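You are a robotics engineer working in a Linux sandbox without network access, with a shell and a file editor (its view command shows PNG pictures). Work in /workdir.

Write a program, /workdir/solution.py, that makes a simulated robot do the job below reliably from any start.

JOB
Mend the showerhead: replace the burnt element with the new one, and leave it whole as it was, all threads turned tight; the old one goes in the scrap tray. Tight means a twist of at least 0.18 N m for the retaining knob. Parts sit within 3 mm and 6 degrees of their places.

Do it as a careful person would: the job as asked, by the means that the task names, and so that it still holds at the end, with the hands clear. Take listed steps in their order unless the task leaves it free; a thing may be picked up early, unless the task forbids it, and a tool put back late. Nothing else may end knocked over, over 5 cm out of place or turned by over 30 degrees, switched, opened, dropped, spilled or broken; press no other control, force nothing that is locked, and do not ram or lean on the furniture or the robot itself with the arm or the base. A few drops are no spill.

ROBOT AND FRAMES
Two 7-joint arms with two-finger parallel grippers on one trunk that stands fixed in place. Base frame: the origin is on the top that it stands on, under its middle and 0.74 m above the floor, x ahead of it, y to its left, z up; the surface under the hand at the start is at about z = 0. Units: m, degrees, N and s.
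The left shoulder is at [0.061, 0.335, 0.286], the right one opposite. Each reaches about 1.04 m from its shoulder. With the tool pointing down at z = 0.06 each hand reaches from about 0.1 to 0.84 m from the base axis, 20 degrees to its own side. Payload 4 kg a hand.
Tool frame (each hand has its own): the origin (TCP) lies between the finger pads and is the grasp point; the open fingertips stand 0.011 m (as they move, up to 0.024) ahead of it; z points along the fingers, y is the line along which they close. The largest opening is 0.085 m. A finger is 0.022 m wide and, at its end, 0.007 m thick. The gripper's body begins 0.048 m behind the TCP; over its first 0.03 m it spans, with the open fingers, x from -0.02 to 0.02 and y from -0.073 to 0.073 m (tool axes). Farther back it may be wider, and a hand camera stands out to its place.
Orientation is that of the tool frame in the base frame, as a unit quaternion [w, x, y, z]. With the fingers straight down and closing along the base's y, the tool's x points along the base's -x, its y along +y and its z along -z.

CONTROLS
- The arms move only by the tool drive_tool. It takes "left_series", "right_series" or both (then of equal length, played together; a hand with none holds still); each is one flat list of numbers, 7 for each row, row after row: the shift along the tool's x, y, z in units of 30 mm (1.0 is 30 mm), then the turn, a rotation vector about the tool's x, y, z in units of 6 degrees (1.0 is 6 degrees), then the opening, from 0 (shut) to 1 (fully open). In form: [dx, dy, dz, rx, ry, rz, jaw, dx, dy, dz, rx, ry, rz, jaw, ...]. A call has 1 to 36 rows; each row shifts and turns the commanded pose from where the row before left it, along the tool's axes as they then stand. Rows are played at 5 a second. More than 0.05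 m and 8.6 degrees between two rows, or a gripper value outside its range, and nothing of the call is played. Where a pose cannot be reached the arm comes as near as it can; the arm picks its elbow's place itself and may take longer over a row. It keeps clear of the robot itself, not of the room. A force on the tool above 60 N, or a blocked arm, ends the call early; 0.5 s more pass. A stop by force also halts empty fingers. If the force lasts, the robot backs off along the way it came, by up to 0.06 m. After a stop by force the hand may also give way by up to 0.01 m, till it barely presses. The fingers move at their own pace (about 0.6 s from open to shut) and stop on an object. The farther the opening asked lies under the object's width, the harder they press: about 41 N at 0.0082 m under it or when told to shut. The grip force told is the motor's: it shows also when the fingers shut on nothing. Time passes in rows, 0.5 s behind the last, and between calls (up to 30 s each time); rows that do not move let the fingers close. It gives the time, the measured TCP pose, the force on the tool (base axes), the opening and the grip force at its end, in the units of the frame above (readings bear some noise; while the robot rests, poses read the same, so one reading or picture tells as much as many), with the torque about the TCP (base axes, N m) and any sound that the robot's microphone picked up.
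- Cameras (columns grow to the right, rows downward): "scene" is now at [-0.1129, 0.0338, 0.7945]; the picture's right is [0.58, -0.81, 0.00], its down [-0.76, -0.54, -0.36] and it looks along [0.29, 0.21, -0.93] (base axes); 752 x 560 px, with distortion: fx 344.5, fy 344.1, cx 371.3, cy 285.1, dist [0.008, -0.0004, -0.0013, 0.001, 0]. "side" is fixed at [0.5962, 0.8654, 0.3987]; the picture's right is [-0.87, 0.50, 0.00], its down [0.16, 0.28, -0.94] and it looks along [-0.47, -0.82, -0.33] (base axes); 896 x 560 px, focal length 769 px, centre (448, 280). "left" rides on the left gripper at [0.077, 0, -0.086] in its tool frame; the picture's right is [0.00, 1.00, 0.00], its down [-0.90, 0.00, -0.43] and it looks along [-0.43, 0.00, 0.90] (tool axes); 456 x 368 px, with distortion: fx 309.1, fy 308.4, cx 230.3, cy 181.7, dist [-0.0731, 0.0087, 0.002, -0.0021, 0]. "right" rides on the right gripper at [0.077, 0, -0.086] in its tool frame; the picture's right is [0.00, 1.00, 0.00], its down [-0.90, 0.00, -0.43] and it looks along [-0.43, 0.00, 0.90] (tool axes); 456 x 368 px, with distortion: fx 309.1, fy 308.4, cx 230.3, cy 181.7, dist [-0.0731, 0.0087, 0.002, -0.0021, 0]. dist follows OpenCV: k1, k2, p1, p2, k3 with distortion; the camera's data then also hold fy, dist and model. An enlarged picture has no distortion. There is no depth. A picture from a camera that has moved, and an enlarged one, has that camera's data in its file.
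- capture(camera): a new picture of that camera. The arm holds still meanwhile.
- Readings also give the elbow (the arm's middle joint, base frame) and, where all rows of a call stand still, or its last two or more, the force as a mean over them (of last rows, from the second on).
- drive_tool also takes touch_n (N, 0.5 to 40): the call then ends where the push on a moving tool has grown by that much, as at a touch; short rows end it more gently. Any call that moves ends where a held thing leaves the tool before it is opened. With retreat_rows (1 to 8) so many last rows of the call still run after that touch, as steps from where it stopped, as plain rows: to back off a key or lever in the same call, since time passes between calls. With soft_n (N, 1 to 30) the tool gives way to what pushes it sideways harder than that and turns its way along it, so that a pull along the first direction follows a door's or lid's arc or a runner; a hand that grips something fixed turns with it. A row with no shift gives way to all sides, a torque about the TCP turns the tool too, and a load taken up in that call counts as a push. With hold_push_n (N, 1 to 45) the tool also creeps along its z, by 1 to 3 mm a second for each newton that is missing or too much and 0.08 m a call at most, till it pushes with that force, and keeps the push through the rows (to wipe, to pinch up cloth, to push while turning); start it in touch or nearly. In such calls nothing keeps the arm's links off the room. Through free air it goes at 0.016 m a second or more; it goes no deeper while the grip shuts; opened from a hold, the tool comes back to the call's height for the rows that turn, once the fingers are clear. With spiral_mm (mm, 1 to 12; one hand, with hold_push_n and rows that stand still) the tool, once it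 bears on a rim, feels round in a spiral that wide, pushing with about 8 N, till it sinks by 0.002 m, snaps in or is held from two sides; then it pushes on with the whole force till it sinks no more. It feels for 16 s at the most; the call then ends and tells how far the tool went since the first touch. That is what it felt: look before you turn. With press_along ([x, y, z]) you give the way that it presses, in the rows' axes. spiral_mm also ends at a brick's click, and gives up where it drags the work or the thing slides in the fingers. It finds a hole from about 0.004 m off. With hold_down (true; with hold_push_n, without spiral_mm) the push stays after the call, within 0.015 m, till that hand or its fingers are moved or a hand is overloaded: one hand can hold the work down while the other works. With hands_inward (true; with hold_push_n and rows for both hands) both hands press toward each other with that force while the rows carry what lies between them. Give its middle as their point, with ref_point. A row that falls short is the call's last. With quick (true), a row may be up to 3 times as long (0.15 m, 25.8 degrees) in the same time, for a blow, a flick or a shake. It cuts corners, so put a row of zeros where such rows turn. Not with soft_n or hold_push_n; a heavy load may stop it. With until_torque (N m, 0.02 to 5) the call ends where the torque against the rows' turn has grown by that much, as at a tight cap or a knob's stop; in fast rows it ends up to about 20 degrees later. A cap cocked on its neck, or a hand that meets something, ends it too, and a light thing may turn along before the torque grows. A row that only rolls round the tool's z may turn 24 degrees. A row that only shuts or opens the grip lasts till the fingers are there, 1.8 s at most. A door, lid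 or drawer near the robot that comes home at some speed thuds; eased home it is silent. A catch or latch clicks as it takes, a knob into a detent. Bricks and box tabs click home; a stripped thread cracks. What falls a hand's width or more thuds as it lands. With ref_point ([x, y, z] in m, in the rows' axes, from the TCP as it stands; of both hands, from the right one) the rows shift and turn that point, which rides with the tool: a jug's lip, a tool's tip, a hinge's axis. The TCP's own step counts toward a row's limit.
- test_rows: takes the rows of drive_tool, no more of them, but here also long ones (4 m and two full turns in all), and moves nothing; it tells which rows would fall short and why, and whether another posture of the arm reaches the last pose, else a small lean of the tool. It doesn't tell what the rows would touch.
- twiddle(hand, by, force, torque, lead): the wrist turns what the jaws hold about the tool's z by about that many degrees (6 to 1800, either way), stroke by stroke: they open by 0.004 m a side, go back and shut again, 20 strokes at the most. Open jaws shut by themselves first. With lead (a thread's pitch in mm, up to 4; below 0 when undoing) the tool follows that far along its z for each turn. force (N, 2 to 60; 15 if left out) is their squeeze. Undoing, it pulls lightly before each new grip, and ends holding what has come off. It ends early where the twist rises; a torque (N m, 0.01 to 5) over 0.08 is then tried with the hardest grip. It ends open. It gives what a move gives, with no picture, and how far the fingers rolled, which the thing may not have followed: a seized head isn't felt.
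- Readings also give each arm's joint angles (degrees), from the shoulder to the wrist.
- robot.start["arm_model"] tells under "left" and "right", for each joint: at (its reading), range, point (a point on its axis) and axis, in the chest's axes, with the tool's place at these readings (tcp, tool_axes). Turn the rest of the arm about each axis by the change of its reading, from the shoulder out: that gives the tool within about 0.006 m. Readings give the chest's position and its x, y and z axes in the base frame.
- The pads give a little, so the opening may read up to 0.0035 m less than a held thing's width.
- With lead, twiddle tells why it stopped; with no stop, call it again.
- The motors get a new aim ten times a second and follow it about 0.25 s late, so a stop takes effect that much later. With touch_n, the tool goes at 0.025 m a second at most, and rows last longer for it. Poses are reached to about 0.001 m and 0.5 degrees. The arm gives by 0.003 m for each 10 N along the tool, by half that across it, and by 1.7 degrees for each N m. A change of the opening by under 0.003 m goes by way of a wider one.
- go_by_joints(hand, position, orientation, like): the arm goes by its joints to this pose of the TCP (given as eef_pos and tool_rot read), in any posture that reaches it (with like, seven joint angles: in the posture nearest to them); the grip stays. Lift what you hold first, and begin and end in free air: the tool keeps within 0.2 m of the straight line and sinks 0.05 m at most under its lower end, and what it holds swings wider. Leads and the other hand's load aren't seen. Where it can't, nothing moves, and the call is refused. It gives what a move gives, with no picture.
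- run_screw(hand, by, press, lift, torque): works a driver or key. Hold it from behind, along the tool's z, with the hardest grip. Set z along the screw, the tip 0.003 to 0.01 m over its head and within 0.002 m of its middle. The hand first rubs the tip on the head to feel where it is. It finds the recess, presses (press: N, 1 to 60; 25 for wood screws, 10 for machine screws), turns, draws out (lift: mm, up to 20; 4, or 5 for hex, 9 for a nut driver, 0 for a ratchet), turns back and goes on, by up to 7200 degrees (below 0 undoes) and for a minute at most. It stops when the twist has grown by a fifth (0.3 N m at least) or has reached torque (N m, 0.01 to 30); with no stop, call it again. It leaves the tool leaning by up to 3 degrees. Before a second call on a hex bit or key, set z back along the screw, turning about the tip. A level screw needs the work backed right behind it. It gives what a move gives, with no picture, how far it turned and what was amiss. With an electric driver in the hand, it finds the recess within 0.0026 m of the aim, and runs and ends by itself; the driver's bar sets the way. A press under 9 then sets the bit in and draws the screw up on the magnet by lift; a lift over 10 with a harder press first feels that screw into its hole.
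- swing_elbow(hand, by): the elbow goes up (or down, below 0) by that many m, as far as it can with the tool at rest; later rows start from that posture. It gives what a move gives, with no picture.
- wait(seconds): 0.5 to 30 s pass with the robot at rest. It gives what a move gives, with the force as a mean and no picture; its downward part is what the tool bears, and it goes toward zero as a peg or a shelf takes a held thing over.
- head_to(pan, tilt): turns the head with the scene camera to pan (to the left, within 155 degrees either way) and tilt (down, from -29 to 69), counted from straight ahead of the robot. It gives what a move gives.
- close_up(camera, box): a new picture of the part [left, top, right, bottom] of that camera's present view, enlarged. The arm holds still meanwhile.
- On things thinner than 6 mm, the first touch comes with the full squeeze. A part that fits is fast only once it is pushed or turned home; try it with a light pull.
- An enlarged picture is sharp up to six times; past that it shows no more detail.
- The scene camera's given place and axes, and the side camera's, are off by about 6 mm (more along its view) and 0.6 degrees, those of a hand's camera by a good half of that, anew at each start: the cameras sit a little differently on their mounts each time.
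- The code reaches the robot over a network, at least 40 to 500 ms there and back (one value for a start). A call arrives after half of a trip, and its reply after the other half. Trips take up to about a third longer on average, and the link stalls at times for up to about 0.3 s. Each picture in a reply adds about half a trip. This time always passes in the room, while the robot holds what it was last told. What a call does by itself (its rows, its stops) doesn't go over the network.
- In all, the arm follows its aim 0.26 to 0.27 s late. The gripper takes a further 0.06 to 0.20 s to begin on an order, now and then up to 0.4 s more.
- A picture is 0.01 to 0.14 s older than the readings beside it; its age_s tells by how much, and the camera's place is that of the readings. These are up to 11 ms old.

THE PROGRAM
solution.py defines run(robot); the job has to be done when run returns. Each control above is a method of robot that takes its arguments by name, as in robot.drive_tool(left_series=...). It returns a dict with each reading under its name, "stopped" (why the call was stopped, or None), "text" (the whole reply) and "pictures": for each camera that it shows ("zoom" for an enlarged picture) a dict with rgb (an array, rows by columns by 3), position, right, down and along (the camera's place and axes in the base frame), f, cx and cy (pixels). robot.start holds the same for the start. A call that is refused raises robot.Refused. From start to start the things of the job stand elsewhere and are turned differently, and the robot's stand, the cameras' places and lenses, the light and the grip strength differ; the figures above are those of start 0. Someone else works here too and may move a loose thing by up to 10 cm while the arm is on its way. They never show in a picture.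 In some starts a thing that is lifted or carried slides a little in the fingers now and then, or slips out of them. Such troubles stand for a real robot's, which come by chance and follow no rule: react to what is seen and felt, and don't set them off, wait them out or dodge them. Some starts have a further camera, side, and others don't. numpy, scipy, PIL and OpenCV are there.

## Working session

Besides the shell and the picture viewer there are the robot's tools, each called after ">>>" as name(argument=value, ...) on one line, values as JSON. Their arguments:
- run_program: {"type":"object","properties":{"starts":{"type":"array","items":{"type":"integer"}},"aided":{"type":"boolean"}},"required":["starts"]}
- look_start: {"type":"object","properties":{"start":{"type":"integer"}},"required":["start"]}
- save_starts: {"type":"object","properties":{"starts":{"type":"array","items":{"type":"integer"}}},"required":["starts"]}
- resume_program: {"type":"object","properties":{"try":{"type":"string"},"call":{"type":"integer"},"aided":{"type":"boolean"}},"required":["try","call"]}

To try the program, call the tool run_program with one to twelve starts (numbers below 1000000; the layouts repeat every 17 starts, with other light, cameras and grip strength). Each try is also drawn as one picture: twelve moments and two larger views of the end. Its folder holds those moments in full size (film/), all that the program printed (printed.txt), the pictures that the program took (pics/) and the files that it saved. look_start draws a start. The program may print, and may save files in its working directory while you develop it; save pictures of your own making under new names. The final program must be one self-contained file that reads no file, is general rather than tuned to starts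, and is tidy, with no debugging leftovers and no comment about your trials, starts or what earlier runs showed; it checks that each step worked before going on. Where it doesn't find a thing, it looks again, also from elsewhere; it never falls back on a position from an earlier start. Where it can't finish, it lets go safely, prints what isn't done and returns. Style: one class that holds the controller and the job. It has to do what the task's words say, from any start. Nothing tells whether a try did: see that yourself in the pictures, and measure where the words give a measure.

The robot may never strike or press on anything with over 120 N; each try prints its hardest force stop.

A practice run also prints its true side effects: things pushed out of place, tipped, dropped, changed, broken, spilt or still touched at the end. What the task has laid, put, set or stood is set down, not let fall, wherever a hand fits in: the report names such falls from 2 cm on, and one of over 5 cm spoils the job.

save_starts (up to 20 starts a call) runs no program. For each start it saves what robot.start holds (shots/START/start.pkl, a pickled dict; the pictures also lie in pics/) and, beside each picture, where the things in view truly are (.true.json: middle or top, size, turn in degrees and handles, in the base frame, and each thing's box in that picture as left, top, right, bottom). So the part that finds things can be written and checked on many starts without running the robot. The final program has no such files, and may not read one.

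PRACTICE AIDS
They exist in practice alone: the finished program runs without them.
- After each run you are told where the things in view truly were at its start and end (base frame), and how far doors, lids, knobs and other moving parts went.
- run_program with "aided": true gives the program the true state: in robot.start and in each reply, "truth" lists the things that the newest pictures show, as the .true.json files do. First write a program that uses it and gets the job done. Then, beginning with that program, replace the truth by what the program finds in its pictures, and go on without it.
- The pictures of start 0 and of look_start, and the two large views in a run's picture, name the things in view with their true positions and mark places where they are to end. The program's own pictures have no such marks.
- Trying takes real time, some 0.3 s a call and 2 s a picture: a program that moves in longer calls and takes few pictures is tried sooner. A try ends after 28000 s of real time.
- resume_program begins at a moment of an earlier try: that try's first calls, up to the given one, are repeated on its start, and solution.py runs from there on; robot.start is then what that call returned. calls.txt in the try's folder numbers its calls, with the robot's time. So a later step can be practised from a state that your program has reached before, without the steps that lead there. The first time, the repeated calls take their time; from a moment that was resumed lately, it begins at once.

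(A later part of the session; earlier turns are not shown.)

>>> run_program(starts=[29,30,31,32,33,34,35,36,37,38,39,40], aided=true)

```text
start 29: the program ran to its end; ended at 35 s after 21 calls; force stops 0; side effects: none; picture: runs/018_start29/film.png
truly, at the start (base frame, m): shower body middle [0.212, -0.084, 0.064], turned -176.0 degrees; spray rose middle [0.176, -0.087, 0.091], turned -176.0 degrees; new element middle [0.222, 0.055, 0.022], turned 6.0 degrees; retaining knob middle [0.176, -0.087, 0.125], turned -176.0 degrees; shower scrap top [0.249, -0.264, 0.004], turned -93.0 degrees; green lead middle [0.462, -0.554, 0.002]; blue lead middle [0.512, -0.612, 0.002]; blue plug middle [0.398, -0.593, 0.006], turned -75.0 degrees; blue plug middle [0.398, -0.631, 0.006], turned 86.0 degrees; green plug middle [0.348, -0.573, 0.006], turned -79.0 degrees; green plug middle [0.348, -0.535, 0.006], turned -77.0 degrees; white plug middle [0.348, -0.65, 0.006], turned 89.0 degrees; small yellow t-shirt middle [0.424, -0.403, 0.021]; leaflet middle [0.649, -0.048, 0.133], turned -94.0 degrees; small orange t-shirt middle [0.429, 0.28, 0.023]
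truly, at the end (base frame, m): shower body middle [0.212, -0.084, 0.064], turned -176.0 degrees; spray rose middle [0.176, -0.087, 0.091], turned -176.0 degrees; new element middle [0.222, 0.055, 0.022], turned 6.0 degrees; retaining knob middle [0.176, -0.087, 0.125], turned -176.0 degrees; shower scrap top [0.249, -0.264, 0.004], turned -93.0 degrees; black plug middle [0.398, 0.453, 0.006], turned -75.0 degrees; red plug middle [0.348, 0.433, 0.006], turned -84.0 degrees; red plug middle [0.348, 0.395, 0.006], turned 55.0 degrees; red lead middle [0.463, 0.414, 0.002]; black lead middle [0.512, 0.472, 0.002]; scrap tray middle [0.249, -0.264, 0.011], turned -93.0 degrees; small orange t-shirt middle [0.429, 0.28, 0.023]
CRASH  "solution.py", line 1568, in choose_worker
    raise RuntimeError("the hands have no room to work at the showerhead together")
RuntimeError: the hands have no room to work at the showerhead together

start 30: the program ran to its end; ended at 476 s after 252 calls; force stops 0; side effects: shower body is still touched; shower nut is still touched; picture: runs/018_start30/film.png
truly, at the start (base frame, m): shower body middle [0.219, 0.152, 0.064], turned 168.0 degrees; spray rose middle [0.183, 0.16, 0.091], turned 168.0 degrees; new element middle [0.171, 0.287, 0.026], turned -170.0 degrees; retaining knob middle [0.183, 0.16, 0.125], turned 168.0 degrees; shower scrap top [0.204, -0.115, 0.004], turned -86.0 degrees; black lead middle [0.462, 0.622, 0.002]; yellow lead middle [0.412, 0.68, 0.002]; red lead middle [0.413, 0.564, 0.002]; black plug middle [0.348, 0.641, 0.006], turned -70.0 degrees; black plug middle [0.348, 0.603, 0.006], turned -75.0 degrees; yellow plug middle [0.298, 0.661, 0.006], turned 69.0 degrees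; red plug middle [0.298, 0.583, 0.006], turned -84.0 degrees; yellow plug middle [0.298, 0.699, 0.006], turned -80.0 degrees; red plug middle [0.298, 0.545, 0.006], turned 55.0 degrees; small orange t-shirt middle [0.379, 0.43, 0.023]; leaflet middle [0.603, 0.036, 0.133], turned -88.0 degrees
truly, at the end (base frame, m): shower body middle [0.217, 0.149, 0.065], turned 171.0 degrees; spray rose middle [0.181, 0.155, 0.091], turned 171.0 degrees; new element middle [0.171, 0.287, 0.026], turned -170.0 degrees; retaining knob middle [0.181, 0.155, 0.133], turned 148.0 degrees; shower scrap top [0.204, -0.115, 0.004], turned -86.0 degrees; spares tray middle [0.204, 0.326, 0.011], turned -90.0 degrees; scrap tray middle [0.204, -0.115, 0.011], turned -86.0 degrees; small orange t-shirt middle [0.379, 0.43, 0.023]; leaflet middle [0.603, 0.036, 0.133], turned -88.0 degrees; red plug middle [0.298, 0.545, 0.006], turned 55.0 degrees; small yellow t-shirt middle [0.374, -0.253, 0.021]; red plug middle [0.298, 0.583, 0.006], turned -84.0 degrees; red lead middle [0.413, 0.564, 0.002]
done

start 31: the program ran to its end; ended at 263 s after 119 calls; force stops 0; side effects: shower body is still touched; shower nut is still touched; picture: runs/018_start31/film.png
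truly, at the start (base frame, m): shower body middle [0.219, 0.027, 0.064], turned 145.0 degrees; spray rose middle [0.19, 0.048, 0.091], turned 145.0 degrees; new element middle [0.036, 0.171, 0.022], turned -125.0 degrees; retaining knob middle [0.19, 0.048, 0.125], turned 145.0 degrees; shower scrap top [0.192, -0.237, 0.004], turned -92.0 degrees; small orange t-shirt middle [0.379, 0.33, 0.023]; leaflet middle [0.585, 0.012, 0.133], turned -95.0 degrees; red lead middle [0.413, 0.464, 0.002]; red plug middle [0.298, 0.445, 0.006], turned 55.0 degrees; black lead middle [0.462, 0.522, 0.002]; spares tray middle [0.215, 0.217, 0.011], turned -89.0 degrees; black plug middle [0.348, 0.503, 0.006], turned -75.0 degrees; red plug middle [0.298, 0.483, 0.006], turned -84.0 degrees; black plug middle [0.348, 0.541, 0.006], turned -70.0 degrees; small yellow t-shirt middle [0.374, -0.353, 0.021]; yellow lead middle [0.412, 0.58, 0.002]
truly, at the end (base frame, m): shower body middle [0.218, 0.026, 0.064], turned 139.0 degrees; spray rose middle [0.191, 0.05, 0.091], turned 139.0 degrees; new element middle [0.036, 0.171, 0.022], turned -125.0 degrees; retaining knob middle [0.191, 0.05, 0.125], turned 116.0 degrees; shower scrap top [0.192, -0.237, 0.004], turned -92.0 degrees; spares tray middle [0.215, 0.217, 0.011], turned -89.0 degrees; scrap tray middle [0.192, -0.237, 0.011], turned -92.0 degrees; leaflet middle [0.585, 0.012, 0.133], turned -95.0 degrees; solar board middle [0.56, -0.02, -0.13], turned -90.0 degrees; small orange t-shirt middle [0.379, 0.33, 0.023]; small yellow t-shirt middle [0.374, -0.353, 0.021]; red plug middle [0.298, 0.445, 0.006], turned 55.0 degrees
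done

start 32: the program ran to its end; ended at 409 s after 207 calls; force stops 0; side effects: shower body is still touched; shower nut is still touched; picture: runs/018_start32/film.png
truly, at the start (base frame, m): shower body middle [0.174, 0.104, 0.064], turned -163.0 degrees; spray rose middle [0.14, 0.093, 0.091], turned -163.0 degrees; new element middle [0.139, 0.234, 0.022], turned 94.0 degrees; retaining knob middle [0.14, 0.093, 0.125], turned -163.0 degrees; shower scrap top [0.246, -0.134, 0.004], turned -86.0 degrees; small orange t-shirt middle [0.429, 0.43, 0.023]; red lead middle [0.463, 0.564, 0.002]; black plug middle [0.398, 0.603, 0.006], turned -75.0 degrees; red plug middle [0.348, 0.545, 0.006], turned 55.0 degrees; red plug middle [0.348, 0.583, 0.006], turned -84.0 degrees; black lead middle [0.512, 0.622, 0.002]; black plug middle [0.398, 0.641, 0.006], turned -70.0 degrees; leaflet middle [0.614, 0.096, 0.133], turned -90.0 degrees; yellow lead middle [0.462, 0.68, 0.002]; yellow plug middle [0.348, 0.661, 0.006], turned 69.0 degrees; scrap tray middle [0.246, -0.134, 0.011], turned -86.0 degrees
truly, at the end (base frame, m): shower body middle [0.173, 0.103, 0.064], turned -162.0 degrees; spray rose middle [0.139, 0.092, 0.091], turned -162.0 degrees; new element middle [0.139, 0.234, 0.022], turned 94.0 degrees; retaining knob middle [0.138, 0.092, 0.132], turned -157.0 degrees; shower scrap top [0.246, -0.134, 0.004], turned -86.0 degrees; spares tray middle [0.262, 0.317, 0.011], turned -76.0 degrees; scrap tray middle [0.246, -0.134, 0.011], turned -86.0 degrees; small orange t-shirt middle [0.429, 0.43, 0.023]; leaflet middle [0.614, 0.096, 0.133], turned -90.0 degrees; small yellow t-shirt middle [0.424, -0.253,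 0.021]; red plug middle [0.348, 0.545, 0.006], turned 55.0 degrees
done

start 33: the program ran to its end; ended at 294 s after 119 calls; force stops 0; side effects: shower body is still touched; shower nut is still touched; picture: runs/018_start33/film.png
truly, at the start (base frame, m): shower body middle [0.203, 0.185, 0.064], turned 172.0 degrees; spray rose middle [0.168, 0.19, 0.091], turned 172.0 degrees; new element middle [0.293, 0.352, 0.026], turned -31.0 degrees; retaining knob middle [0.168, 0.19, 0.125], turned 172.0 degrees; shower scrap top [0.234, -0.086, 0.004], turned -78.0 degrees; small orange t-shirt middle [0.429, 0.48, 0.023]; leaflet middle [0.632, 0.001, 0.133], turned -93.0 degrees; red lead middle [0.463, 0.614, 0.002]; black lead middle [0.512, 0.672, 0.002]; red plug middle [0.348, 0.595, 0.006], turned 55.0 degrees; black plug middle [0.398, 0.653, 0.006], turned -75.0 degrees; red plug middle [0.348, 0.633, 0.006], turned -84.0 degrees; black plug middle [0.398, 0.691, 0.006], turned -70.0 degrees; yellow lead middle [0.462, 0.73, 0.002]; yellow plug middle [0.348, 0.711, 0.006], turned 69.0 degrees; yellow plug middle [0.348, 0.749, 0.006], turned -80.0 degrees
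truly, at the end (base frame, m): shower body middle [0.204, 0.184, 0.064], turned 168.0 degrees; spray rose middle [0.169, 0.191, 0.091], turned 168.0 degrees; new element middle [0.293, 0.352, 0.026], turned -31.0 degrees; retaining knob middle [0.169, 0.191, 0.125], turned 147.0 degrees; shower scrap top [0.234, -0.086, 0.004], turned -78.0 degrees; spares tray middle [0.251, 0.367, 0.011], turned -87.0 degrees; scrap tray middle [0.234, -0.086, 0.011], turned -78.0 degrees; small orange t-shirt middle [0.429, 0.48, 0.023]; leaflet middle [0.632, 0.001, 0.133], turned -93.0 degrees; small yellow t-shirt middle [0.424, -0.203, 0.021]; red plug middle [0.348, 0.595, 0.006], turned 55.0 degrees
done

start 34: the program ran to its end; ended at 442 s after 237 calls; force stops 0; side effects: shower body is still touched; shower nut is still touched; picture: runs/018_start34/film.png
truly, at the start (base frame, m): shower body middle [0.152, 0.166, 0.064], turned 133.0 degrees; spray rose middle [0.127, 0.192, 0.091], turned 133.0 degrees; new element middle [0.263, 0.438, 0.026], turned -4.0 degrees; retaining knob middle [0.127, 0.192, 0.125], turned 133.0 degrees; shower scrap top [0.237, -0.074, 0.004], turned -88.0 degrees; leaflet middle [0.598, 0.156, 0.133], turned -89.0 degrees; scrap tray middle [0.237, -0.074, 0.011], turned -88.0 degrees; small orange t-shirt middle [0.429, 0.48, 0.023]; small yellow t-shirt middle [0.424, -0.203, 0.021]; red plug middle [0.348, 0.595, 0.006], turned 55.0 degrees; red plug middle [0.348, 0.633, 0.006], turned -84.0 degrees; black plug middle [0.398, 0.653, 0.006], turned -75.0 degrees; spares tray middle [0.245, 0.416, 0.011], turned -103.0 degrees; red lead middle [0.463, 0.614, 0.002]; black plug middle [0.398,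 0.691, 0.006], turned -70.0 degrees; yellow plug middle [0.348, 0.711, 0.006], turned 69.0 degrees
truly, at the end (base frame, m): shower body middle [0.152, 0.163, 0.064], turned 136.0 degrees; spray rose middle [0.125, 0.187, 0.091], turned 136.0 degrees; new element middle [0.263, 0.438, 0.026], turned -4.0 degrees; retaining knob middle [0.125, 0.187, 0.133], turned 88.0 degrees; shower scrap top [0.237, -0.074, 0.004], turned -88.0 degrees; scrap tray middle [0.237, -0.074, 0.011], turned -88.0 degrees; spares tray middle [0.245, 0.416, 0.011], turned -103.0 degrees; leaflet middle [0.598, 0.156, 0.133], turned -89.0 degrees; small yellow t-shirt middle [0.424, -0.203, 0.021]; small orange t-shirt middle [0.429, 0.48, 0.023]
done

start 35: the program ran to its end; ended at 394 s after 206 calls; force stops 0; side effects: shower body is still touched; shower nut is still touched; picture: runs/018_start35/film.png
truly, at the start (base frame, m): shower body middle [0.279, -0.052, 0.064], turned -150.0 degrees; spray rose middle [0.248, -0.07, 0.091], turned -150.0 degrees; new element middle [0.162, 0.221, 0.026], turned -37.0 degrees; retaining knob middle [0.248, -0.07, 0.125], turned -150.0 degrees; shower scrap top [0.188, -0.278, 0.004], turned -89.0 degrees; leaflet middle [0.58, -0.007, 0.133], turned -90.0 degrees; small yellow t-shirt middle [0.374, -0.403, 0.021]; scrap tray middle [0.188, -0.278, 0.011], turned -89.0 degrees; small orange t-shirt middle [0.379, 0.28, 0.023]; green plug middle [0.298, -0.535, 0.006], turned -77.0 degrees; green lead middle [0.412, -0.554, 0.002]
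truly, at the end (base frame, m): shower body middle [0.274, -0.053, 0.064], turned -149.0 degrees; spray rose middle [0.244, -0.071, 0.091], turned -149.0 degrees; new element middle [0.162, 0.221, 0.026], turned -37.0 degrees; retaining knob middle [0.244, -0.072, 0.133], turned -144.0 degrees; shower scrap top [0.188, -0.278, 0.004], turned -89.0 degrees; spares tray middle [0.2, 0.17, 0.011], turned -90.0 degrees; scrap tray middle [0.188, -0.278, 0.011], turned -89.0 degrees; leaflet middle [0.58, -0.007, 0.133], turned -90.0 degrees; small orange t-shirt middle [0.379, 0.28, 0.023]; small yellow t-shirt middle [0.374, -0.403, 0.021]; red plug middle [0.298, 0.395, 0.006], turned 55.0 degrees
done

start 36: the program ran to its end; ended at 400 s after 230 calls; force stops 0; side effects: shower body is still touched; shower nut is still touched; picture: runs/018_start36/film.png
truly, at the start (base frame, m): shower body middle [0.255, -0.097, 0.064], turned -146.0 degrees; spray rose middle [0.226, -0.117, 0.091], turned -146.0 degrees; new element middle [0.204, 0.25, 0.022], turned 43.0 degrees; retaining knob middle [0.226, -0.117, 0.125], turned -146.0 degrees; shower scrap top [0.211, -0.294, 0.004], turned -102.0 degrees; small yellow t-shirt middle [0.374, -0.453, 0.021]; leaflet middle [0.563, -0.154, 0.133], turned -89.0 degrees; scrap tray middle [0.211, -0.294, 0.011], turned -102.0 degrees; green plug middle [0.298, -0.585, 0.006], turned -77.0 degrees; green lead middle [0.412, -0.604, 0.002]; small orange t-shirt middle [0.379, 0.23, 0.023]; green plug middle [0.298, -0.623, 0.006], turned -79.0 degrees; blue plug middle [0.348, -0.643, 0.006], turned -75.0 degrees; blue lead middle [0.462, -0.662, 0.002]; blue plug middle [0.348, -0.681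, 0.006], turned 86.0 degrees; spares tray middle [0.202, 0.118, 0.011], turned -91.0 degrees
truly, at the end (base frame, m): shower body middle [0.254, -0.098, 0.064], turned -145.0 degrees; spray rose middle [0.224, -0.119, 0.091], turned -145.0 degrees; new element middle [0.204, 0.25, 0.022], turned 43.0 degrees; retaining knob middle [0.224, -0.119, 0.132], turned -179.0 degrees; shower scrap top [0.211, -0.294, 0.004], turned -102.0 degrees; spares tray middle [0.202, 0.118, 0.011], turned -91.0 degrees; scrap tray middle [0.211, -0.294, 0.011], turned -102.0 degrees; leaflet middle [0.563, -0.154, 0.133], turned -89.0 degrees; small orange t-shirt middle [0.379, 0.23, 0.023]; small yellow t-shirt middle [0.374, -0.453, 0.021]; red plug middle [0.298, 0.345, 0.006], turned 55.0 degrees
done

start 37: the program ran to its end; ended at 259 s after 122 calls; force stops 0; side effects: shower body is still touched; shower nut is still touched; picture: runs/018_start37/film.png
truly, at the start (base frame, m): shower body middle [0.209, 0.107, 0.064], turned -164.0 degrees; spray rose middle [0.175, 0.098, 0.091], turned -164.0 degrees; new element middle [0.217, 0.225, 0.022], turned 133.0 degrees; retaining knob middle [0.175, 0.098, 0.125], turned -164.0 degrees; shower scrap top [0.257, -0.089, 0.004], turned -106.0 degrees; leaflet middle [0.592, 0.078, 0.133], turned -72.0 degrees; small orange t-shirt middle [0.429, 0.43, 0.023]; red plug middle [0.348, 0.545, 0.006], turned 55.0 degrees; red lead middle [0.463, 0.564, 0.002]; black plug middle [0.398, 0.603, 0.006], turned -75.0 degrees; red plug middle [0.348, 0.583, 0.006], turned -84.0 degrees; scrap tray middle [0.257, -0.089, 0.011], turned -106.0 degrees; black plug middle [0.398, 0.641, 0.006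], turned -70.0 degrees; black lead middle [0.512, 0.622, 0.002]; yellow plug middle [0.348, 0.661, 0.006], turned 69.0 degrees; yellow lead middle [0.462, 0.68, 0.002]
truly, at the end (base frame, m): shower body middle [0.209, 0.106, 0.064], turned -171.0 degrees; spray rose middle [0.174, 0.1, 0.091], turned -171.0 degrees; new element middle [0.217, 0.225, 0.022], turned 133.0 degrees; retaining knob middle [0.174, 0.1, 0.125], turned 164.0 degrees; shower scrap top [0.257, -0.089, 0.004], turned -106.0 degrees; scrap tray middle [0.257, -0.089, 0.011], turned -106.0 degrees; spares tray middle [0.249, 0.356, 0.011], turned -101.0 degrees; leaflet middle [0.592, 0.078, 0.133], turned -72.0 degrees; small orange t-shirt middle [0.429, 0.43, 0.023]; small yellow t-shirt middle [0.424, -0.253, 0.021]; red plug middle [0.348, 0.545, 0.006], turned 55.0 degrees
done

start 38: the program ran to its end; ended at 313 s after 121 calls; force stops 0; side effects: shower body is still touched; shower nut is still touched; picture: runs/018_start38/film.png
truly, at the start (base frame, m): shower body middle [0.313, -0.088, 0.064], turned -155.0 degrees; spray rose middle [0.28, -0.103, 0.091], turned -155.0 degrees; new element middle [0.237, 0.16, 0.026], turned -145.0 degrees; retaining knob middle [0.28, -0.103, 0.125], turned -155.0 degrees; shower scrap top [0.227, -0.286, 0.004], turned -96.0 degrees; small yellow t-shirt middle [0.374, -0.453, 0.021]; leaflet middle [0.576, -0.139, 0.133], turned -93.0 degrees; small orange t-shirt middle [0.379, 0.23, 0.023]; scrap tray middle [0.227, -0.286, 0.011], turned -96.0 degrees; green lead middle [0.412, -0.604, 0.002]; green plug middle [0.298, -0.585, 0.006], turned -77.0 degrees; spares tray middle [0.204, 0.119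, 0.011], turned -87.0 degrees; green plug middle [0.298, -0.623, 0.006], turned -79.0 degrees; blue plug middle [0.348, -0.643, 0.006], turned -75.0 degrees; red lead middle [0.413, 0.364, 0.002]; blue lead middle [0.462, -0.662, 0.002]
truly, at the end (base frame, m): shower body middle [0.314, -0.09, 0.064], turned -161.0 degrees; spray rose middle [0.281, -0.102, 0.091], turned -161.0 degrees; new element middle [0.237, 0.16, 0.026], turned -145.0 degrees; retaining knob middle [0.281, -0.103, 0.125], turned 176.0 degrees; shower scrap top [0.227, -0.286, 0.004], turned -96.0 degrees; leaflet middle [0.576, -0.139, 0.133], turned -93.0 degrees; scrap tray middle [0.227, -0.286, 0.011], turned -96.0 degrees; spares tray middle [0.204, 0.119, 0.011], turned -87.0 degrees; small orange t-shirt middle [0.379, 0.23, 0.023]; small yellow t-shirt middle [0.374, -0.453, 0.021]; jiko body middle [0.282, -0.14, -0.346], turned -90.0 degrees; red plug middle [0.298, 0.345, 0.006], turned 55.0 degrees; red lead middle [0.413, 0.364, 0.002]
done

start 39: the program ran to its end; ended at 232 s after 110 calls; force stops 0; side effects: shower body is still touched; shower nut is still touched; picture: runs/018_start39/film.png
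truly, at the start (base frame, m): shower body middle [0.15, 0.158, 0.064], turned 157.0 degrees; spray rose middle [0.117, 0.172, 0.091], turned 157.0 degrees; new element middle [0.266, 0.512, 0.022], turned -116.0 degrees; retaining knob middle [0.117, 0.172, 0.125], turned 157.0 degrees; shower scrap top [0.245, -0.078, 0.004], turned -91.0 degrees; leaflet middle [0.655, 0.089, 0.133], turned -90.0 degrees; small orange t-shirt middle [0.429, 0.48, 0.023]; red lead middle [0.463, 0.614, 0.002]; black plug middle [0.398, 0.653, 0.006], turned -75.0 degrees; red plug middle [0.348, 0.595, 0.006], turned 55.0 degrees; red plug middle [0.348, 0.633, 0.006], turned -84.0 degrees; black plug middle [0.398, 0.691, 0.006], turned -70.0 degrees; black lead middle [0.512, 0.672, 0.002]; yellow lead middle [0.462, 0.73, 0.002]; yellow plug middle [0.348, 0.711, 0.006], turned 69.0 degrees; yellow plug middle [0.348, 0.749, 0.006], turned -80.0 degrees
truly, at the end (base frame, m): shower body middle [0.151, 0.156, 0.064], turned 155.0 degrees; spray rose middle [0.118, 0.171, 0.091], turned 155.0 degrees; new element middle [0.266, 0.512, 0.022], turned -116.0 degrees; retaining knob middle [0.118, 0.171, 0.125], turned 132.0 degrees; shower scrap top [0.245, -0.078, 0.004], turned -91.0 degrees; scrap tray middle [0.245, -0.078, 0.011], turned -91.0 degrees; spares tray middle [0.25, 0.37, 0.011], turned -90.0 degrees; small yellow t-shirt middle [0.424, -0.203, 0.021]; small orange t-shirt middle [0.429, 0.48, 0.023]; jiko body middle [0.332, 0.11, -0.346], turned -90.0 degrees
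done

start 40: the program ran to its end; ended at 267 s after 121 calls; force stops 0; side effects: shower body is still touched; shower nut is still touched; picture: runs/018_start40/film.png
truly, at the start (base frame, m): shower body middle [0.182, 0.018, 0.064], turned -161.0 degrees; spray rose middle [0.148, 0.007, 0.091], turned -161.0 degrees; new element middle [0.056, 0.24, 0.022], turned 126.0 degrees; retaining knob middle [0.148, 0.007, 0.125], turned -161.0 degrees; shower scrap top [0.211, -0.191, 0.004], turned -94.0 degrees; leaflet middle [0.538, -0.034, 0.133], turned -89.0 degrees; small orange t-shirt middle [0.379, 0.33, 0.023]; small yellow t-shirt middle [0.374, -0.353, 0.021]; spares tray middle [0.219, 0.229, 0.011], turned -84.0 degrees; red lead middle [0.413, 0.464, 0.002]; red plug middle [0.298, 0.445, 0.006], turned 55.0 degrees; scrap tray middle [0.211, -0.191, 0.011], turned -94.0 degrees; green lead middle [0.412, -0.504, 0.002]; red plug middle [0.298, 0.483, 0.006], turned -84.0 degrees; black plug middle [0.348, 0.503, 0.006], turned -75.0 degrees; black lead middle [0.462, 0.522, 0.002]
truly, at the end (base frame, m): shower body middle [0.183, 0.018, 0.064], turned -168.0 degrees; spray rose middle [0.148, 0.01, 0.091], turned -168.0 degrees; new element middle [0.056, 0.24, 0.022], turned 126.0 degrees; retaining knob middle [0.149, 0.01, 0.125], turned 171.0 degrees; shower scrap top [0.211, -0.191, 0.004], turned -94.0 degrees; spares tray middle [0.219, 0.229, 0.011], turned -84.0 degrees; scrap tray middle [0.211, -0.191, 0.011], turned -94.0 degrees; leaflet middle [0.538, -0.034, 0.133], turned -89.0 degrees; small orange t-shirt middle [0.379, 0.33, 0.023]; small yellow t-shirt middle [0.374, -0.353, 0.021];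 jiko body middle [0.282, -0.04, -0.346], turned -90.0 degrees; red plug middle [0.298, 0.445, 0.006], turned 55.0 degrees
done
```

```bash
cd /workdir; for s in 31 33 37 38 39 40; do echo == $s; grep -E " K |HEARD|STOP|CRASH|plan" runs/018_start$s/log.txt | sed -e 's/past initial/P/; s/step //; s/rolled/r/' | cut -c12-150; done
```

```text
== 31
 plan left (4.39, 0.0, 36.0, 100, array([-32., 208.]))
 plan right (4.22, 0.1, 30.0, 290, array([122., 362.]))
 plan right (4.22, 0.1, 30.0, 290, array([122., 362.]))
K initial P -0.0 body 145.0 hand 290.4 [-0.05, -0.03, 0.06]
K loosened P -72.0 body 145.0 hand 194.4 [0.02, 0.0, 0.08]
K 2.5 tau 0.12 stop True r 73 P 1.0 body 145.0 hand 145.2 [0.06, 0.0, -0.12]
K 2.5 tau 0.12 stop True r 8 P 10.0 body 145.0 hand 210.0 [-0.13, -0.08, -0.16]
K 2.5 tau 0.2 stop True r 2 P 9.0 body 144.0 hand 216.3 [-0.07, -0.11, -0.19]
K 2.5 tau 0.2 stop True r 1 P 9.0 body 144.0 hand 217.2 [-0.06, 0.1, -0.03]
K 2.5 tau 0.25 stop True r 12 P 16.0 body 144.0 hand 206.5 [-0.18, 0.01, -0.02]
K 2.5 tau 0.25 stop True r 2 P 15.0 body 143.0 hand 216.7 [-0.18, -0.12, -0.27]
K 2.5 tau 0.3 stop True r 2 P 15.0 body 143.0 hand 216.8 [0.0, 0.13, -0.1]
K 2.5 tau 0.3 stop True r 1 P 15.0 body 142.0 hand 217.0 [-0.18, -0.07, -0.14]
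K 2.5 tau 0.4 stop True r 17 P 20.0 body 142.0 hand 201.3 [-0.34, -0.11, 0.03]
K loosened P -52.0 body 142.0 hand 194.4 [-0.18, 0.01, 0.0]
K 6.0 tau 0.3 stop True r 68 P 16.0 body 142.0 hand 150.5 [-0.15, 0.13, -0.23]
K 6.0 tau 0.3 stop True r 21 P 23.0 body 141.0 hand 197.5 [-0.11, 0.06, -0.09]
K 6.0 tau 0.3 stop True r 0 P 25.0 body 141.0 hand 218.1 [0.01, 0.12, -0.14]
K loosened P -35.0 body 141.0 hand 194.4 [-0.1, -0.01, -0.07]
K 12.0 tau 0.3 stop True r 57 P 16.0 body 141.0 hand 161.2 [0.17, -0.03, -0.26]
K 12.0 tau 0.3 stop True r 5 P 9.0 body 140.0 hand 213.4 [-0.14, -0.04, -0.15]
K loosened P -63.0 body 140.0 hand 194.4 [-0.18, -0.01, -0.02]
K twiddle 0.25 P 19.0 body 140.0 hand 158.8 [-0.03, -0.02, 0.01] ['time: 218.5', 'fingers r: 67.0', 'strokes: 3', 'stopped: the twist at th
K loosened P -53.0 body 140.0 hand 194.4 [0.13, -0.11, 0.02]
K twiddle 0.35 P 26.0 body 140.0 hand 195.6 [0.02, -0.02, 0.04] ['time: 244.8', 'fingers r: 87.0', 'strokes: 3', 'stopped: the twist at the
K 2.5 tau 0.4 stop True r 1 P 27.0 body 139.0 hand 217.4 [-0.2, -0.14, -0.12]
K 2.5 tau 0.5 stop False r 85 P 29.0 body 139.0 hand 133.4 [-0.1, 0.14, 0.2]
== 33
 plan right (3.91, 0.17, 36.0, 214, array([106., 346.]))
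 plan right (3.9, 0.1, 30.0, 370, array([154., 394.]))
K initial P -0.0 body 173.0 hand 370.0 [0.18, 0.05, -0.06]
K loosened P -72.0 body 173.0 hand 226.0 [-0.01, 0.03, 0.03]
K 2.5 tau 0.12 stop True r 69 P -3.0 body 173.0 hand 181.3 [0.17, 0.01, 0.1]
K 2.5 tau 0.12 stop True r 12 P 10.0 body 173.0 hand 237.7 [-0.05, -0.03, -0.21]
K 2.5 tau 0.2 stop True r 13 P 13.0 body 172.0 hand 237.0 [-0.16, -0.12, 0.0]
K 2.5 tau 0.2 stop True r 15 P 14.0 body 172.0 hand 235.3 [-0.2, -0.17, -0.05]
K 2.5 tau 0.25 stop True r 22 P 19.0 body 172.0 hand 227.6 [0.06, 0.0, -0.05]
K 2.5 tau 0.25 stop True r -0 P 21.0 body 171.0 hand 250.0 [0.06, 0.09, 0.03]
K 2.5 tau 0.3 stop True r 0 P 21.0 body 171.0 hand 249.8 [-0.12, -0.16, -0.08]
K 2.5 tau 0.3 stop True r 1 P 22.0 body 170.0 hand 249.1 [0.0, 0.08, -0.16]
K 2.5 tau 0.4 stop True r 1 P 23.0 body 170.0 hand 249.0 [0.1, 0.14, -0.12]
K loosened P -37.0 body 170.0 hand 226.0 [0.0, -0.16, -0.05]
K 6.0 tau 0.3 stop True r 61 P 17.0 body 170.0 hand 188.7 [0.2, 0.09, -0.22]
K 6.0 tau 0.3 stop False r 96 P 25.0 body 169.0 hand 154.0 [-0.04, 0.03, 0.46]
K 6.0 tau 0.3 stop False r 96 P 26.0 body 169.0 hand 154.0 [0.15, 0.02, 0.36]
K loosened P -38.0 body 170.0 hand 226.0 [0.1, -0.01, -0.03]
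K 12.0 tau 0.3 stop True r 61 P 16.0 body 169.0 hand 189.2 [0.2, 0.01, -0.25]
K 12.0 tau 0.3 stop False r 96 P 26.0 body 169.0 hand 154.0 [0.21, -0.07, 0.4]
K loosened P -37.0 body 169.0 hand 226.0 [0.1, 0.04, -0.02]
K twiddle 0.25 P 13.0 body 169.0 hand 263.1 [0.01, 0.0, -0.02] ['time: 245.8', 'fingers r: 41.0', 'strokes: 2', 'stopped: the twist at the 
K loosened P -60.0 body 169.0 hand 226.0 [-0.04, -0.08, -0.05]
K twiddle 0.35 P 24.0 body 169.0 hand 222.7 [-0.01, 0.0, -0.01] ['time: 273.9', 'fingers r: 99.0', 'strokes: 3', 'stopped: the twist at the
K 2.5 tau 0.4 stop True r 3 P 25.0 body 168.0 hand 247.2 [0.13, 0.13, -0.05]
K 2.5 tau 0.5 stop False r 85 P 26.0 body 168.0 hand 165.0 [0.23, -0.05, 0.22]
== 37
 plan left (4.35, 0.0, 30.0, 52, array([-20., 220.]))
 plan right (4.42, 0.0, 36.0, 235, array([127., 367.]))
 plan right (4.42, 0.0, 36.0, 235, array([127., 367.]))
K initial P -0.0 body -164.0 hand 235.2 [-0.01, 0.03, -0.11]
K loosened P -72.0 body -164.0 hand 199.2 [0.12, -0.03, 0.0]
K 2.5 tau 0.12 stop True r 70 P -2.0 body -164.0 hand 153.4 [-0.14, -0.06, -0.07]
K 2.5 tau 0.12 stop True r 1 P -1.0 body -164.0 hand 222.6 [-0.01, 0.0, -0.13]
K 2.5 tau 0.2 stop True r 6 P 5.0 body -164.0 hand 217.6 [-0.11, -0.02, -0.12]
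K 2.5 tau 0.2 stop True r 12 P 16.0 body -165.0 hand 211.6 [0.31, 0.11, -0.14]
K 2.5 tau 0.25 stop True r 17 P 20.0 body -165.0 hand 206.7 [0.17, 0.04, -0.16]
K 2.5 tau 0.25 stop True r 1 P 20.0 body -165.0 hand 222.6 [0.12, 0.19, -0.37]
K 2.5 tau 0.3 stop True r 1 P 21.0 body -166.0 hand 222.3 [0.21, 0.13, -0.29]
K 2.5 tau 0.3 stop True r 1 P 23.0 body -167.0 hand 221.9 [0.22, 0.13, -0.3]
K 2.5 tau 0.4 stop True r -0 P 24.0 body -167.0 hand 223.4 [-0.1, -0.09, 0.07]
K loosened P -35.0 body -167.0 hand 199.2 [0.11, -0.09, -0.07]
K 6.0 tau 0.3 stop True r 51 P 14.0 body -167.0 hand 172.7 [0.34, -0.1, -0.19]
K 6.0 tau 0.3 stop True r 3 P 13.0 body -167.0 hand 220.2 [0.04, -0.05, -0.25]
K 6.0 tau 0.3 stop True r 3 P 13.0 body -168.0 hand 219.8 [-0.03, 0.15, -0.26]
K loosened P -59.0 body -168.0 hand 199.2 [0.15, 0.04, -0.01]
K 12.0 tau 0.3 stop True r 75 P 16.0 body -168.0 hand 148.7 [-0.15, 0.07, -0.26]
K 12.0 tau 0.3 stop True r 3 P 14.0 body -168.0 hand 219.9 [0.1, 0.09, -0.21]
K loosened P -59.0 body -169.0 hand 199.2 [0.1, -0.12, -0.08]
K twiddle 0.25 P 21.0 body -169.0 hand 162.5 [-0.02, -0.01, -0.01] ['time: 211.6', 'fingers r: 66.0', 'strokes: 3', 'stopped: the twist at 
K loosened P -51.0 body -169.0 hand 199.2 [0.22, -0.04, -0.03]
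K twiddle 0.35 P 27.0 body -169.0 hand 155.2 [-0.02, 0.01, 0.02] ['time: 236.9', 'fingers r: 66.0', 'strokes: 3', 'stopped: the twist at th
K 2.5 tau 0.4 stop True r 1 P 28.0 body -170.0 hand 222.3 [0.06, 0.04, -0.35]
K 2.5 tau 0.5 stop True r 2 P 29.0 body -170.0 hand 221.3 [0.15, 0.07, -0.21]
K 2.5 tau 0.6 stop False r 85 P 32.0 body -171.0 hand 138.2 [0.13, -0.08, 0.28]
== 38
 plan left (3.19, 0.1, 30.0, 65, array([-19., 221.]))
 plan right (3.29, 0.0, 30.0, 63, array([ 63., 303.]))
 plan left (2.84, 0.1, 30.0, 65, array([-19., 221.]))
K initial P -0.0 body -155.0 hand 64.7 [0.12, 0.09, -0.05]
K loosened P -73.0 body -155.0 hand 52.7 [0.06, 0.05, -0.03]
K 2.5 tau 0.12 stop True r 72 P -0.0 body -155.0 hand 4.4 [0.23, -0.02, -0.09]
K 2.5 tau 0.12 stop True r 7 P 8.0 body -155.0 hand 69.5 [-0.1, -0.2, -0.05]
K 2.5 tau 0.2 stop True r 1 P 9.0 body -155.0 hand 75.6 [-0.09, -0.02, -0.26]
K 2.5 tau 0.2 stop True r 1 P 10.0 body -156.0 hand 76.0 [-0.11, -0.05, -0.09]
K 2.5 tau 0.25 stop True r 7 P 14.0 body -156.0 hand 69.6 [-0.1, -0.1, 0.1]
K 2.5 tau 0.25 stop True r 1 P 13.0 body -156.0 hand 75.9 [-0.1, -0.04, -0.25]
K 2.5 tau 0.3 stop True r 2 P 13.0 body -157.0 hand 75.0 [0.06, 0.05, -0.25]
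K 2.5 tau 0.3 stop True r 2 P 14.0 body -157.0 hand 75.0 [-0.06, -0.24, -0.18]
K 2.5 tau 0.4 stop True r 14 P 19.0 body -158.0 hand 63.1 [-0.14, -0.06, -0.23]
K loosened P -53.0 body -158.0 hand 52.7 [0.18, 0.15, -0.03]
K 6.0 tau 0.3 stop True r 68 P 15.0 body -158.0 hand 8.7 [-0.25, -0.01, -0.22]
K 6.0 tau 0.3 stop True r 3 P 12.0 body -159.0 hand 74.2 [-0.1, 0.03, -0.26]
K 6.0 tau 0.3 stop True r 9 P 16.0 body -159.0 hand 67.3 [0.0, 0.07, -0.34]
K loosened P -56.0 body -159.0 hand 52.7 [0.21, 0.14, -0.02]
K 12.0 tau 0.3 stop True r 83 P 18.0 body -159.0 hand -6.2 [0.07, 0.06, -0.39]
K 12.0 tau 0.3 stop True r 2 P 14.0 body -160.0 hand 74.7 [-0.12, -0.16, -0.22]
K loosened P -58.0 body -160.0 hand 52.7 [0.1, 0.13, 0.02]
K twiddle 0.25 P 25.0 body -160.0 hand 13.7 [0.01, -0.04, -0.02] ['time: 268.0', 'fingers r: 67.0', 'strokes: 3', 'stopped: the twist at th
K loosened P -38.0 body -160.0 hand 52.7 [0.12, 0.08, -0.05]
K twiddle 0.35 P 27.0 body -160.0 hand -19.2 [0.0, 0.0, -0.01] ['time: 288.6', 'fingers r: 120.0', 'strokes: 2']
K 2.5 tau 0.4 stop True r 6 P 27.0 body -161.0 hand 71.0 [0.15, 0.14, -0.12]
K 2.5 tau 0.5 stop False r 85 P 29.0 body -161.0 hand -8.3 [0.13, 0.04, 0.28]
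== 39
 plan right (3.74, 0.22, 36.0, 208, array([ 76., 256.]))
 plan right (3.63, 0.22, 36.0, 208, array([ 88., 256.]))
K initial P -0.0 body 159.0 hand 207.7 [-0.08, -0.04, -0.04]
K loosened P -72.0 body 159.0 hand 159.7 [0.05, -0.01, -0.03]
K 2.5 tau 0.12 stop True r 71 P -2.0 body 159.0 hand 113.1 [0.02, 0.03, 0.0]
K 2.5 tau 0.12 stop True r 1 P -1.0 body 159.0 hand 182.9 [0.13, -0.03, -0.15]
K 2.5 tau 0.2 stop True r 12 P 11.0 body 159.0 hand 171.7 [-0.08, -0.06, -0.19]
K 2.5 tau 0.2 stop True r 1 P 10.0 body 159.0 hand 182.7 [-0.02, 0.06, -0.06]
K 2.5 tau 0.25 stop True r 2 P 10.0 body 159.0 hand 181.9 [0.22, -0.05, -0.25]
K 2.5 tau 0.25 stop True r 2 P 11.0 body 159.0 hand 182.2 [0.17, 0.01, -0.12]
K 2.5 tau 0.3 stop True r 5 P 13.0 body 158.0 hand 179.0 [0.14, 0.02, -0.17]
K 2.5 tau 0.3 stop True r 4 P 13.0 body 158.0 hand 179.7 [0.26, 0.1, -0.16]
K 2.5 tau 0.4 stop True r 13 P 19.0 body 157.0 hand 170.4 [0.25, 0.02, 0.03]
K loosened P -53.0 body 157.0 hand 159.7 [0.0, 0.0, 0.03]
K 6.0 tau 0.3 stop True r 65 P 11.0 body 157.0 hand 118.7 [0.14, -0.03, -0.19]
K 6.0 tau 0.3 stop True r 9 P 17.0 body 157.0 hand 174.3 [0.23, -0.04, -0.28]
K 6.0 tau 0.3 stop True r 9 P 16.0 body 157.0 hand 174.7 [0.17, 0.02, -0.29]
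K loosened P -56.0 body 156.0 hand 159.7 [0.01, -0.13, -0.04]
K 12.0 tau 0.3 stop True r 71 P 14.0 body 156.0 hand 113.0 [-0.09, 0.13, -0.29]
K 12.0 tau 0.3 stop True r 7 P 15.0 body 156.0 hand 176.3 [-0.07, -0.02, -0.34]
K 2.5 tau 0.4 stop True r 11 P 18.0 body 156.0 hand 172.5 [0.39, 0.0, -0.11]
K 2.5 tau 0.5 stop True r 20 P 24.0 body 155.0 hand 163.6 [-0.34, 0.07, 0.02]
K 2.5 tau 0.6 stop False r 85 P 27.0 body 155.0 hand 98.7 [0.0, 0.0, 0.35]
== 40
 plan left (4.4, 0.0, 36.0, 149, array([ 29., 269.]))
 plan right (4.41, 0.0, 36.0, 247, array([127., 367.]))
 plan left (4.4, 0.0, 36.0, 149, array([ 29., 269.]))
K initial P -0.0 body -161.0 hand 149.4 [0.01, 0.01, -0.05]
K loosened P -72.0 body -162.0 hand 101.4 [-0.09, 0.06, 0.01]
K 2.5 tau 0.12 stop True r 72 P -0.0 body -162.0 hand 53.5 [0.03, 0.0, -0.11]
K 2.5 tau 0.12 stop True r 0 P -0.0 body -162.0 hand 125.4 [-0.02, 0.05, -0.07]
K 2.5 tau 0.2 stop True r 5 P 5.0 body -162.0 hand 120.3 [-0.01, 0.09, -0.06]
K 2.5 tau 0.2 stop True r 2 P 8.0 body -162.0 hand 123.2 [-0.05, 0.02, -0.13]
K 2.5 tau 0.25 stop True r 5 P 13.0 body -162.0 hand 120.5 [0.01, -0.05, -0.2]
K 2.5 tau 0.25 stop True r 1 P 15.0 body -163.0 hand 124.6 [-0.05, -0.07, -0.2]
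K 2.5 tau 0.3 stop True r 4 P 18.0 body -163.0 hand 121.1 [0.07, 0.06, -0.09]
K 2.5 tau 0.3 stop True r 4 P 19.0 body -163.0 hand 121.3 [-0.08, 0.06, -0.03]
K 2.5 tau 0.4 stop True r 10 P 23.0 body -165.0 hand 115.1 [-0.05, 0.14, -0.08]
K loosened P -47.0 body -164.0 hand 101.4 [0.0, -0.02, 0.01]
K 6.0 tau 0.3 stop True r 66 P 17.0 body -164.0 hand 59.9 [-0.02, -0.03, -0.24]
K 6.0 tau 0.3 stop True r 8 P 22.0 body -166.0 hand 117.7 [0.04, -0.04, -0.29]
K 6.0 tau 0.3 stop True r 8 P 23.0 body -166.0 hand 117.6 [0.0, 0.06, -0.33]
K loosened P -48.0 body -165.0 hand 101.4 [0.07, -0.06, 0.0]
K 12.0 tau 0.3 stop True r 68 P 21.0 body -166.0 hand 57.2 [-0.06, 0.0, -0.35]
K 12.0 tau 0.3 stop True r 7 P 24.0 body -166.0 hand 118.4 [0.0, -0.02, -0.38]
K loosened P -47.0 body -166.0 hand 101.4 [-0.04, 0.08, 0.02]
K twiddle 0.25 P 26.0 body -167.0 hand 69.3 [0.01, 0.02, 0.03] ['time: 226.2', 'fingers r: 66.0', 'strokes: 3', 'stopped: the twist at the 
K loosened P -46.0 body -166.0 hand 101.4 [0.02, -0.06, 0.0]
K twiddle 0.35 P 25.0 body -167.0 hand 29.2 [0.02, 0.02, 0.02] ['time: 244.4', 'fingers r: 120.0', 'strokes: 2']
K 2.5 tau 0.4 stop True r 14 P 26.0 body -167.0 hand 111.3 [-0.04, -0.09, -0.11]
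K 2.5 tau 0.5 stop False r 85 P 28.0 body -168.0 hand 40.4 [-0.12, -0.04, 0.37]
```

```bash
cd /workdir; cat runs/018_start29/log.txt | cut -c1-200 | head -40
```

```text
 21   34.4  find knob [183.58 -70.85 121.88] 0.7 67
 21   34.4  see rose [179.4  -71.79  76.23] moved [-4.18 -0.93 10.23] 0.6 74 err [ 3.4  15.21 10.23]
 21   34.4  find knob [182.16 -88.3  121.48] 0.77 74
 21   34.4  see rose [185.85 -89.01  74.11] moved [ 3.69 -0.7   8.11] 0.77 122 err [ 9.85 -2.01  8.11]
 21   34.4  find knob [179.73 -87.67 120.71] 0.82 73
 21   34.4  see rose [177.02 -86.83  63.63] moved [-2.71  0.84 -2.37] 0.87 104 err [ 1.02  0.17 -2.37]
 21   34.4  find new element [221.67  59.54  -3.99] 0.77 82
 21   34.4  find new element [223.63  61.51   7.01] 0.86 78
 21   34.4  find new element [221.34  55.73  -3.82] 0.81 80
 21   34.4  plan left None
 21   34.4  plan right None
 21   34.4 CRASH Traceback (most recent call last):
  File "solution.py", line 1973, in run
    s.survey(); s.choose_worker()
                ~~~~~~~~~~~~~~~^^
  File "solution.py", line 1568, in choose_worker
    raise RuntimeError("the hands have no room to work at the showerhead together")
RuntimeError: the hands have no room to work at the showerhead together
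```

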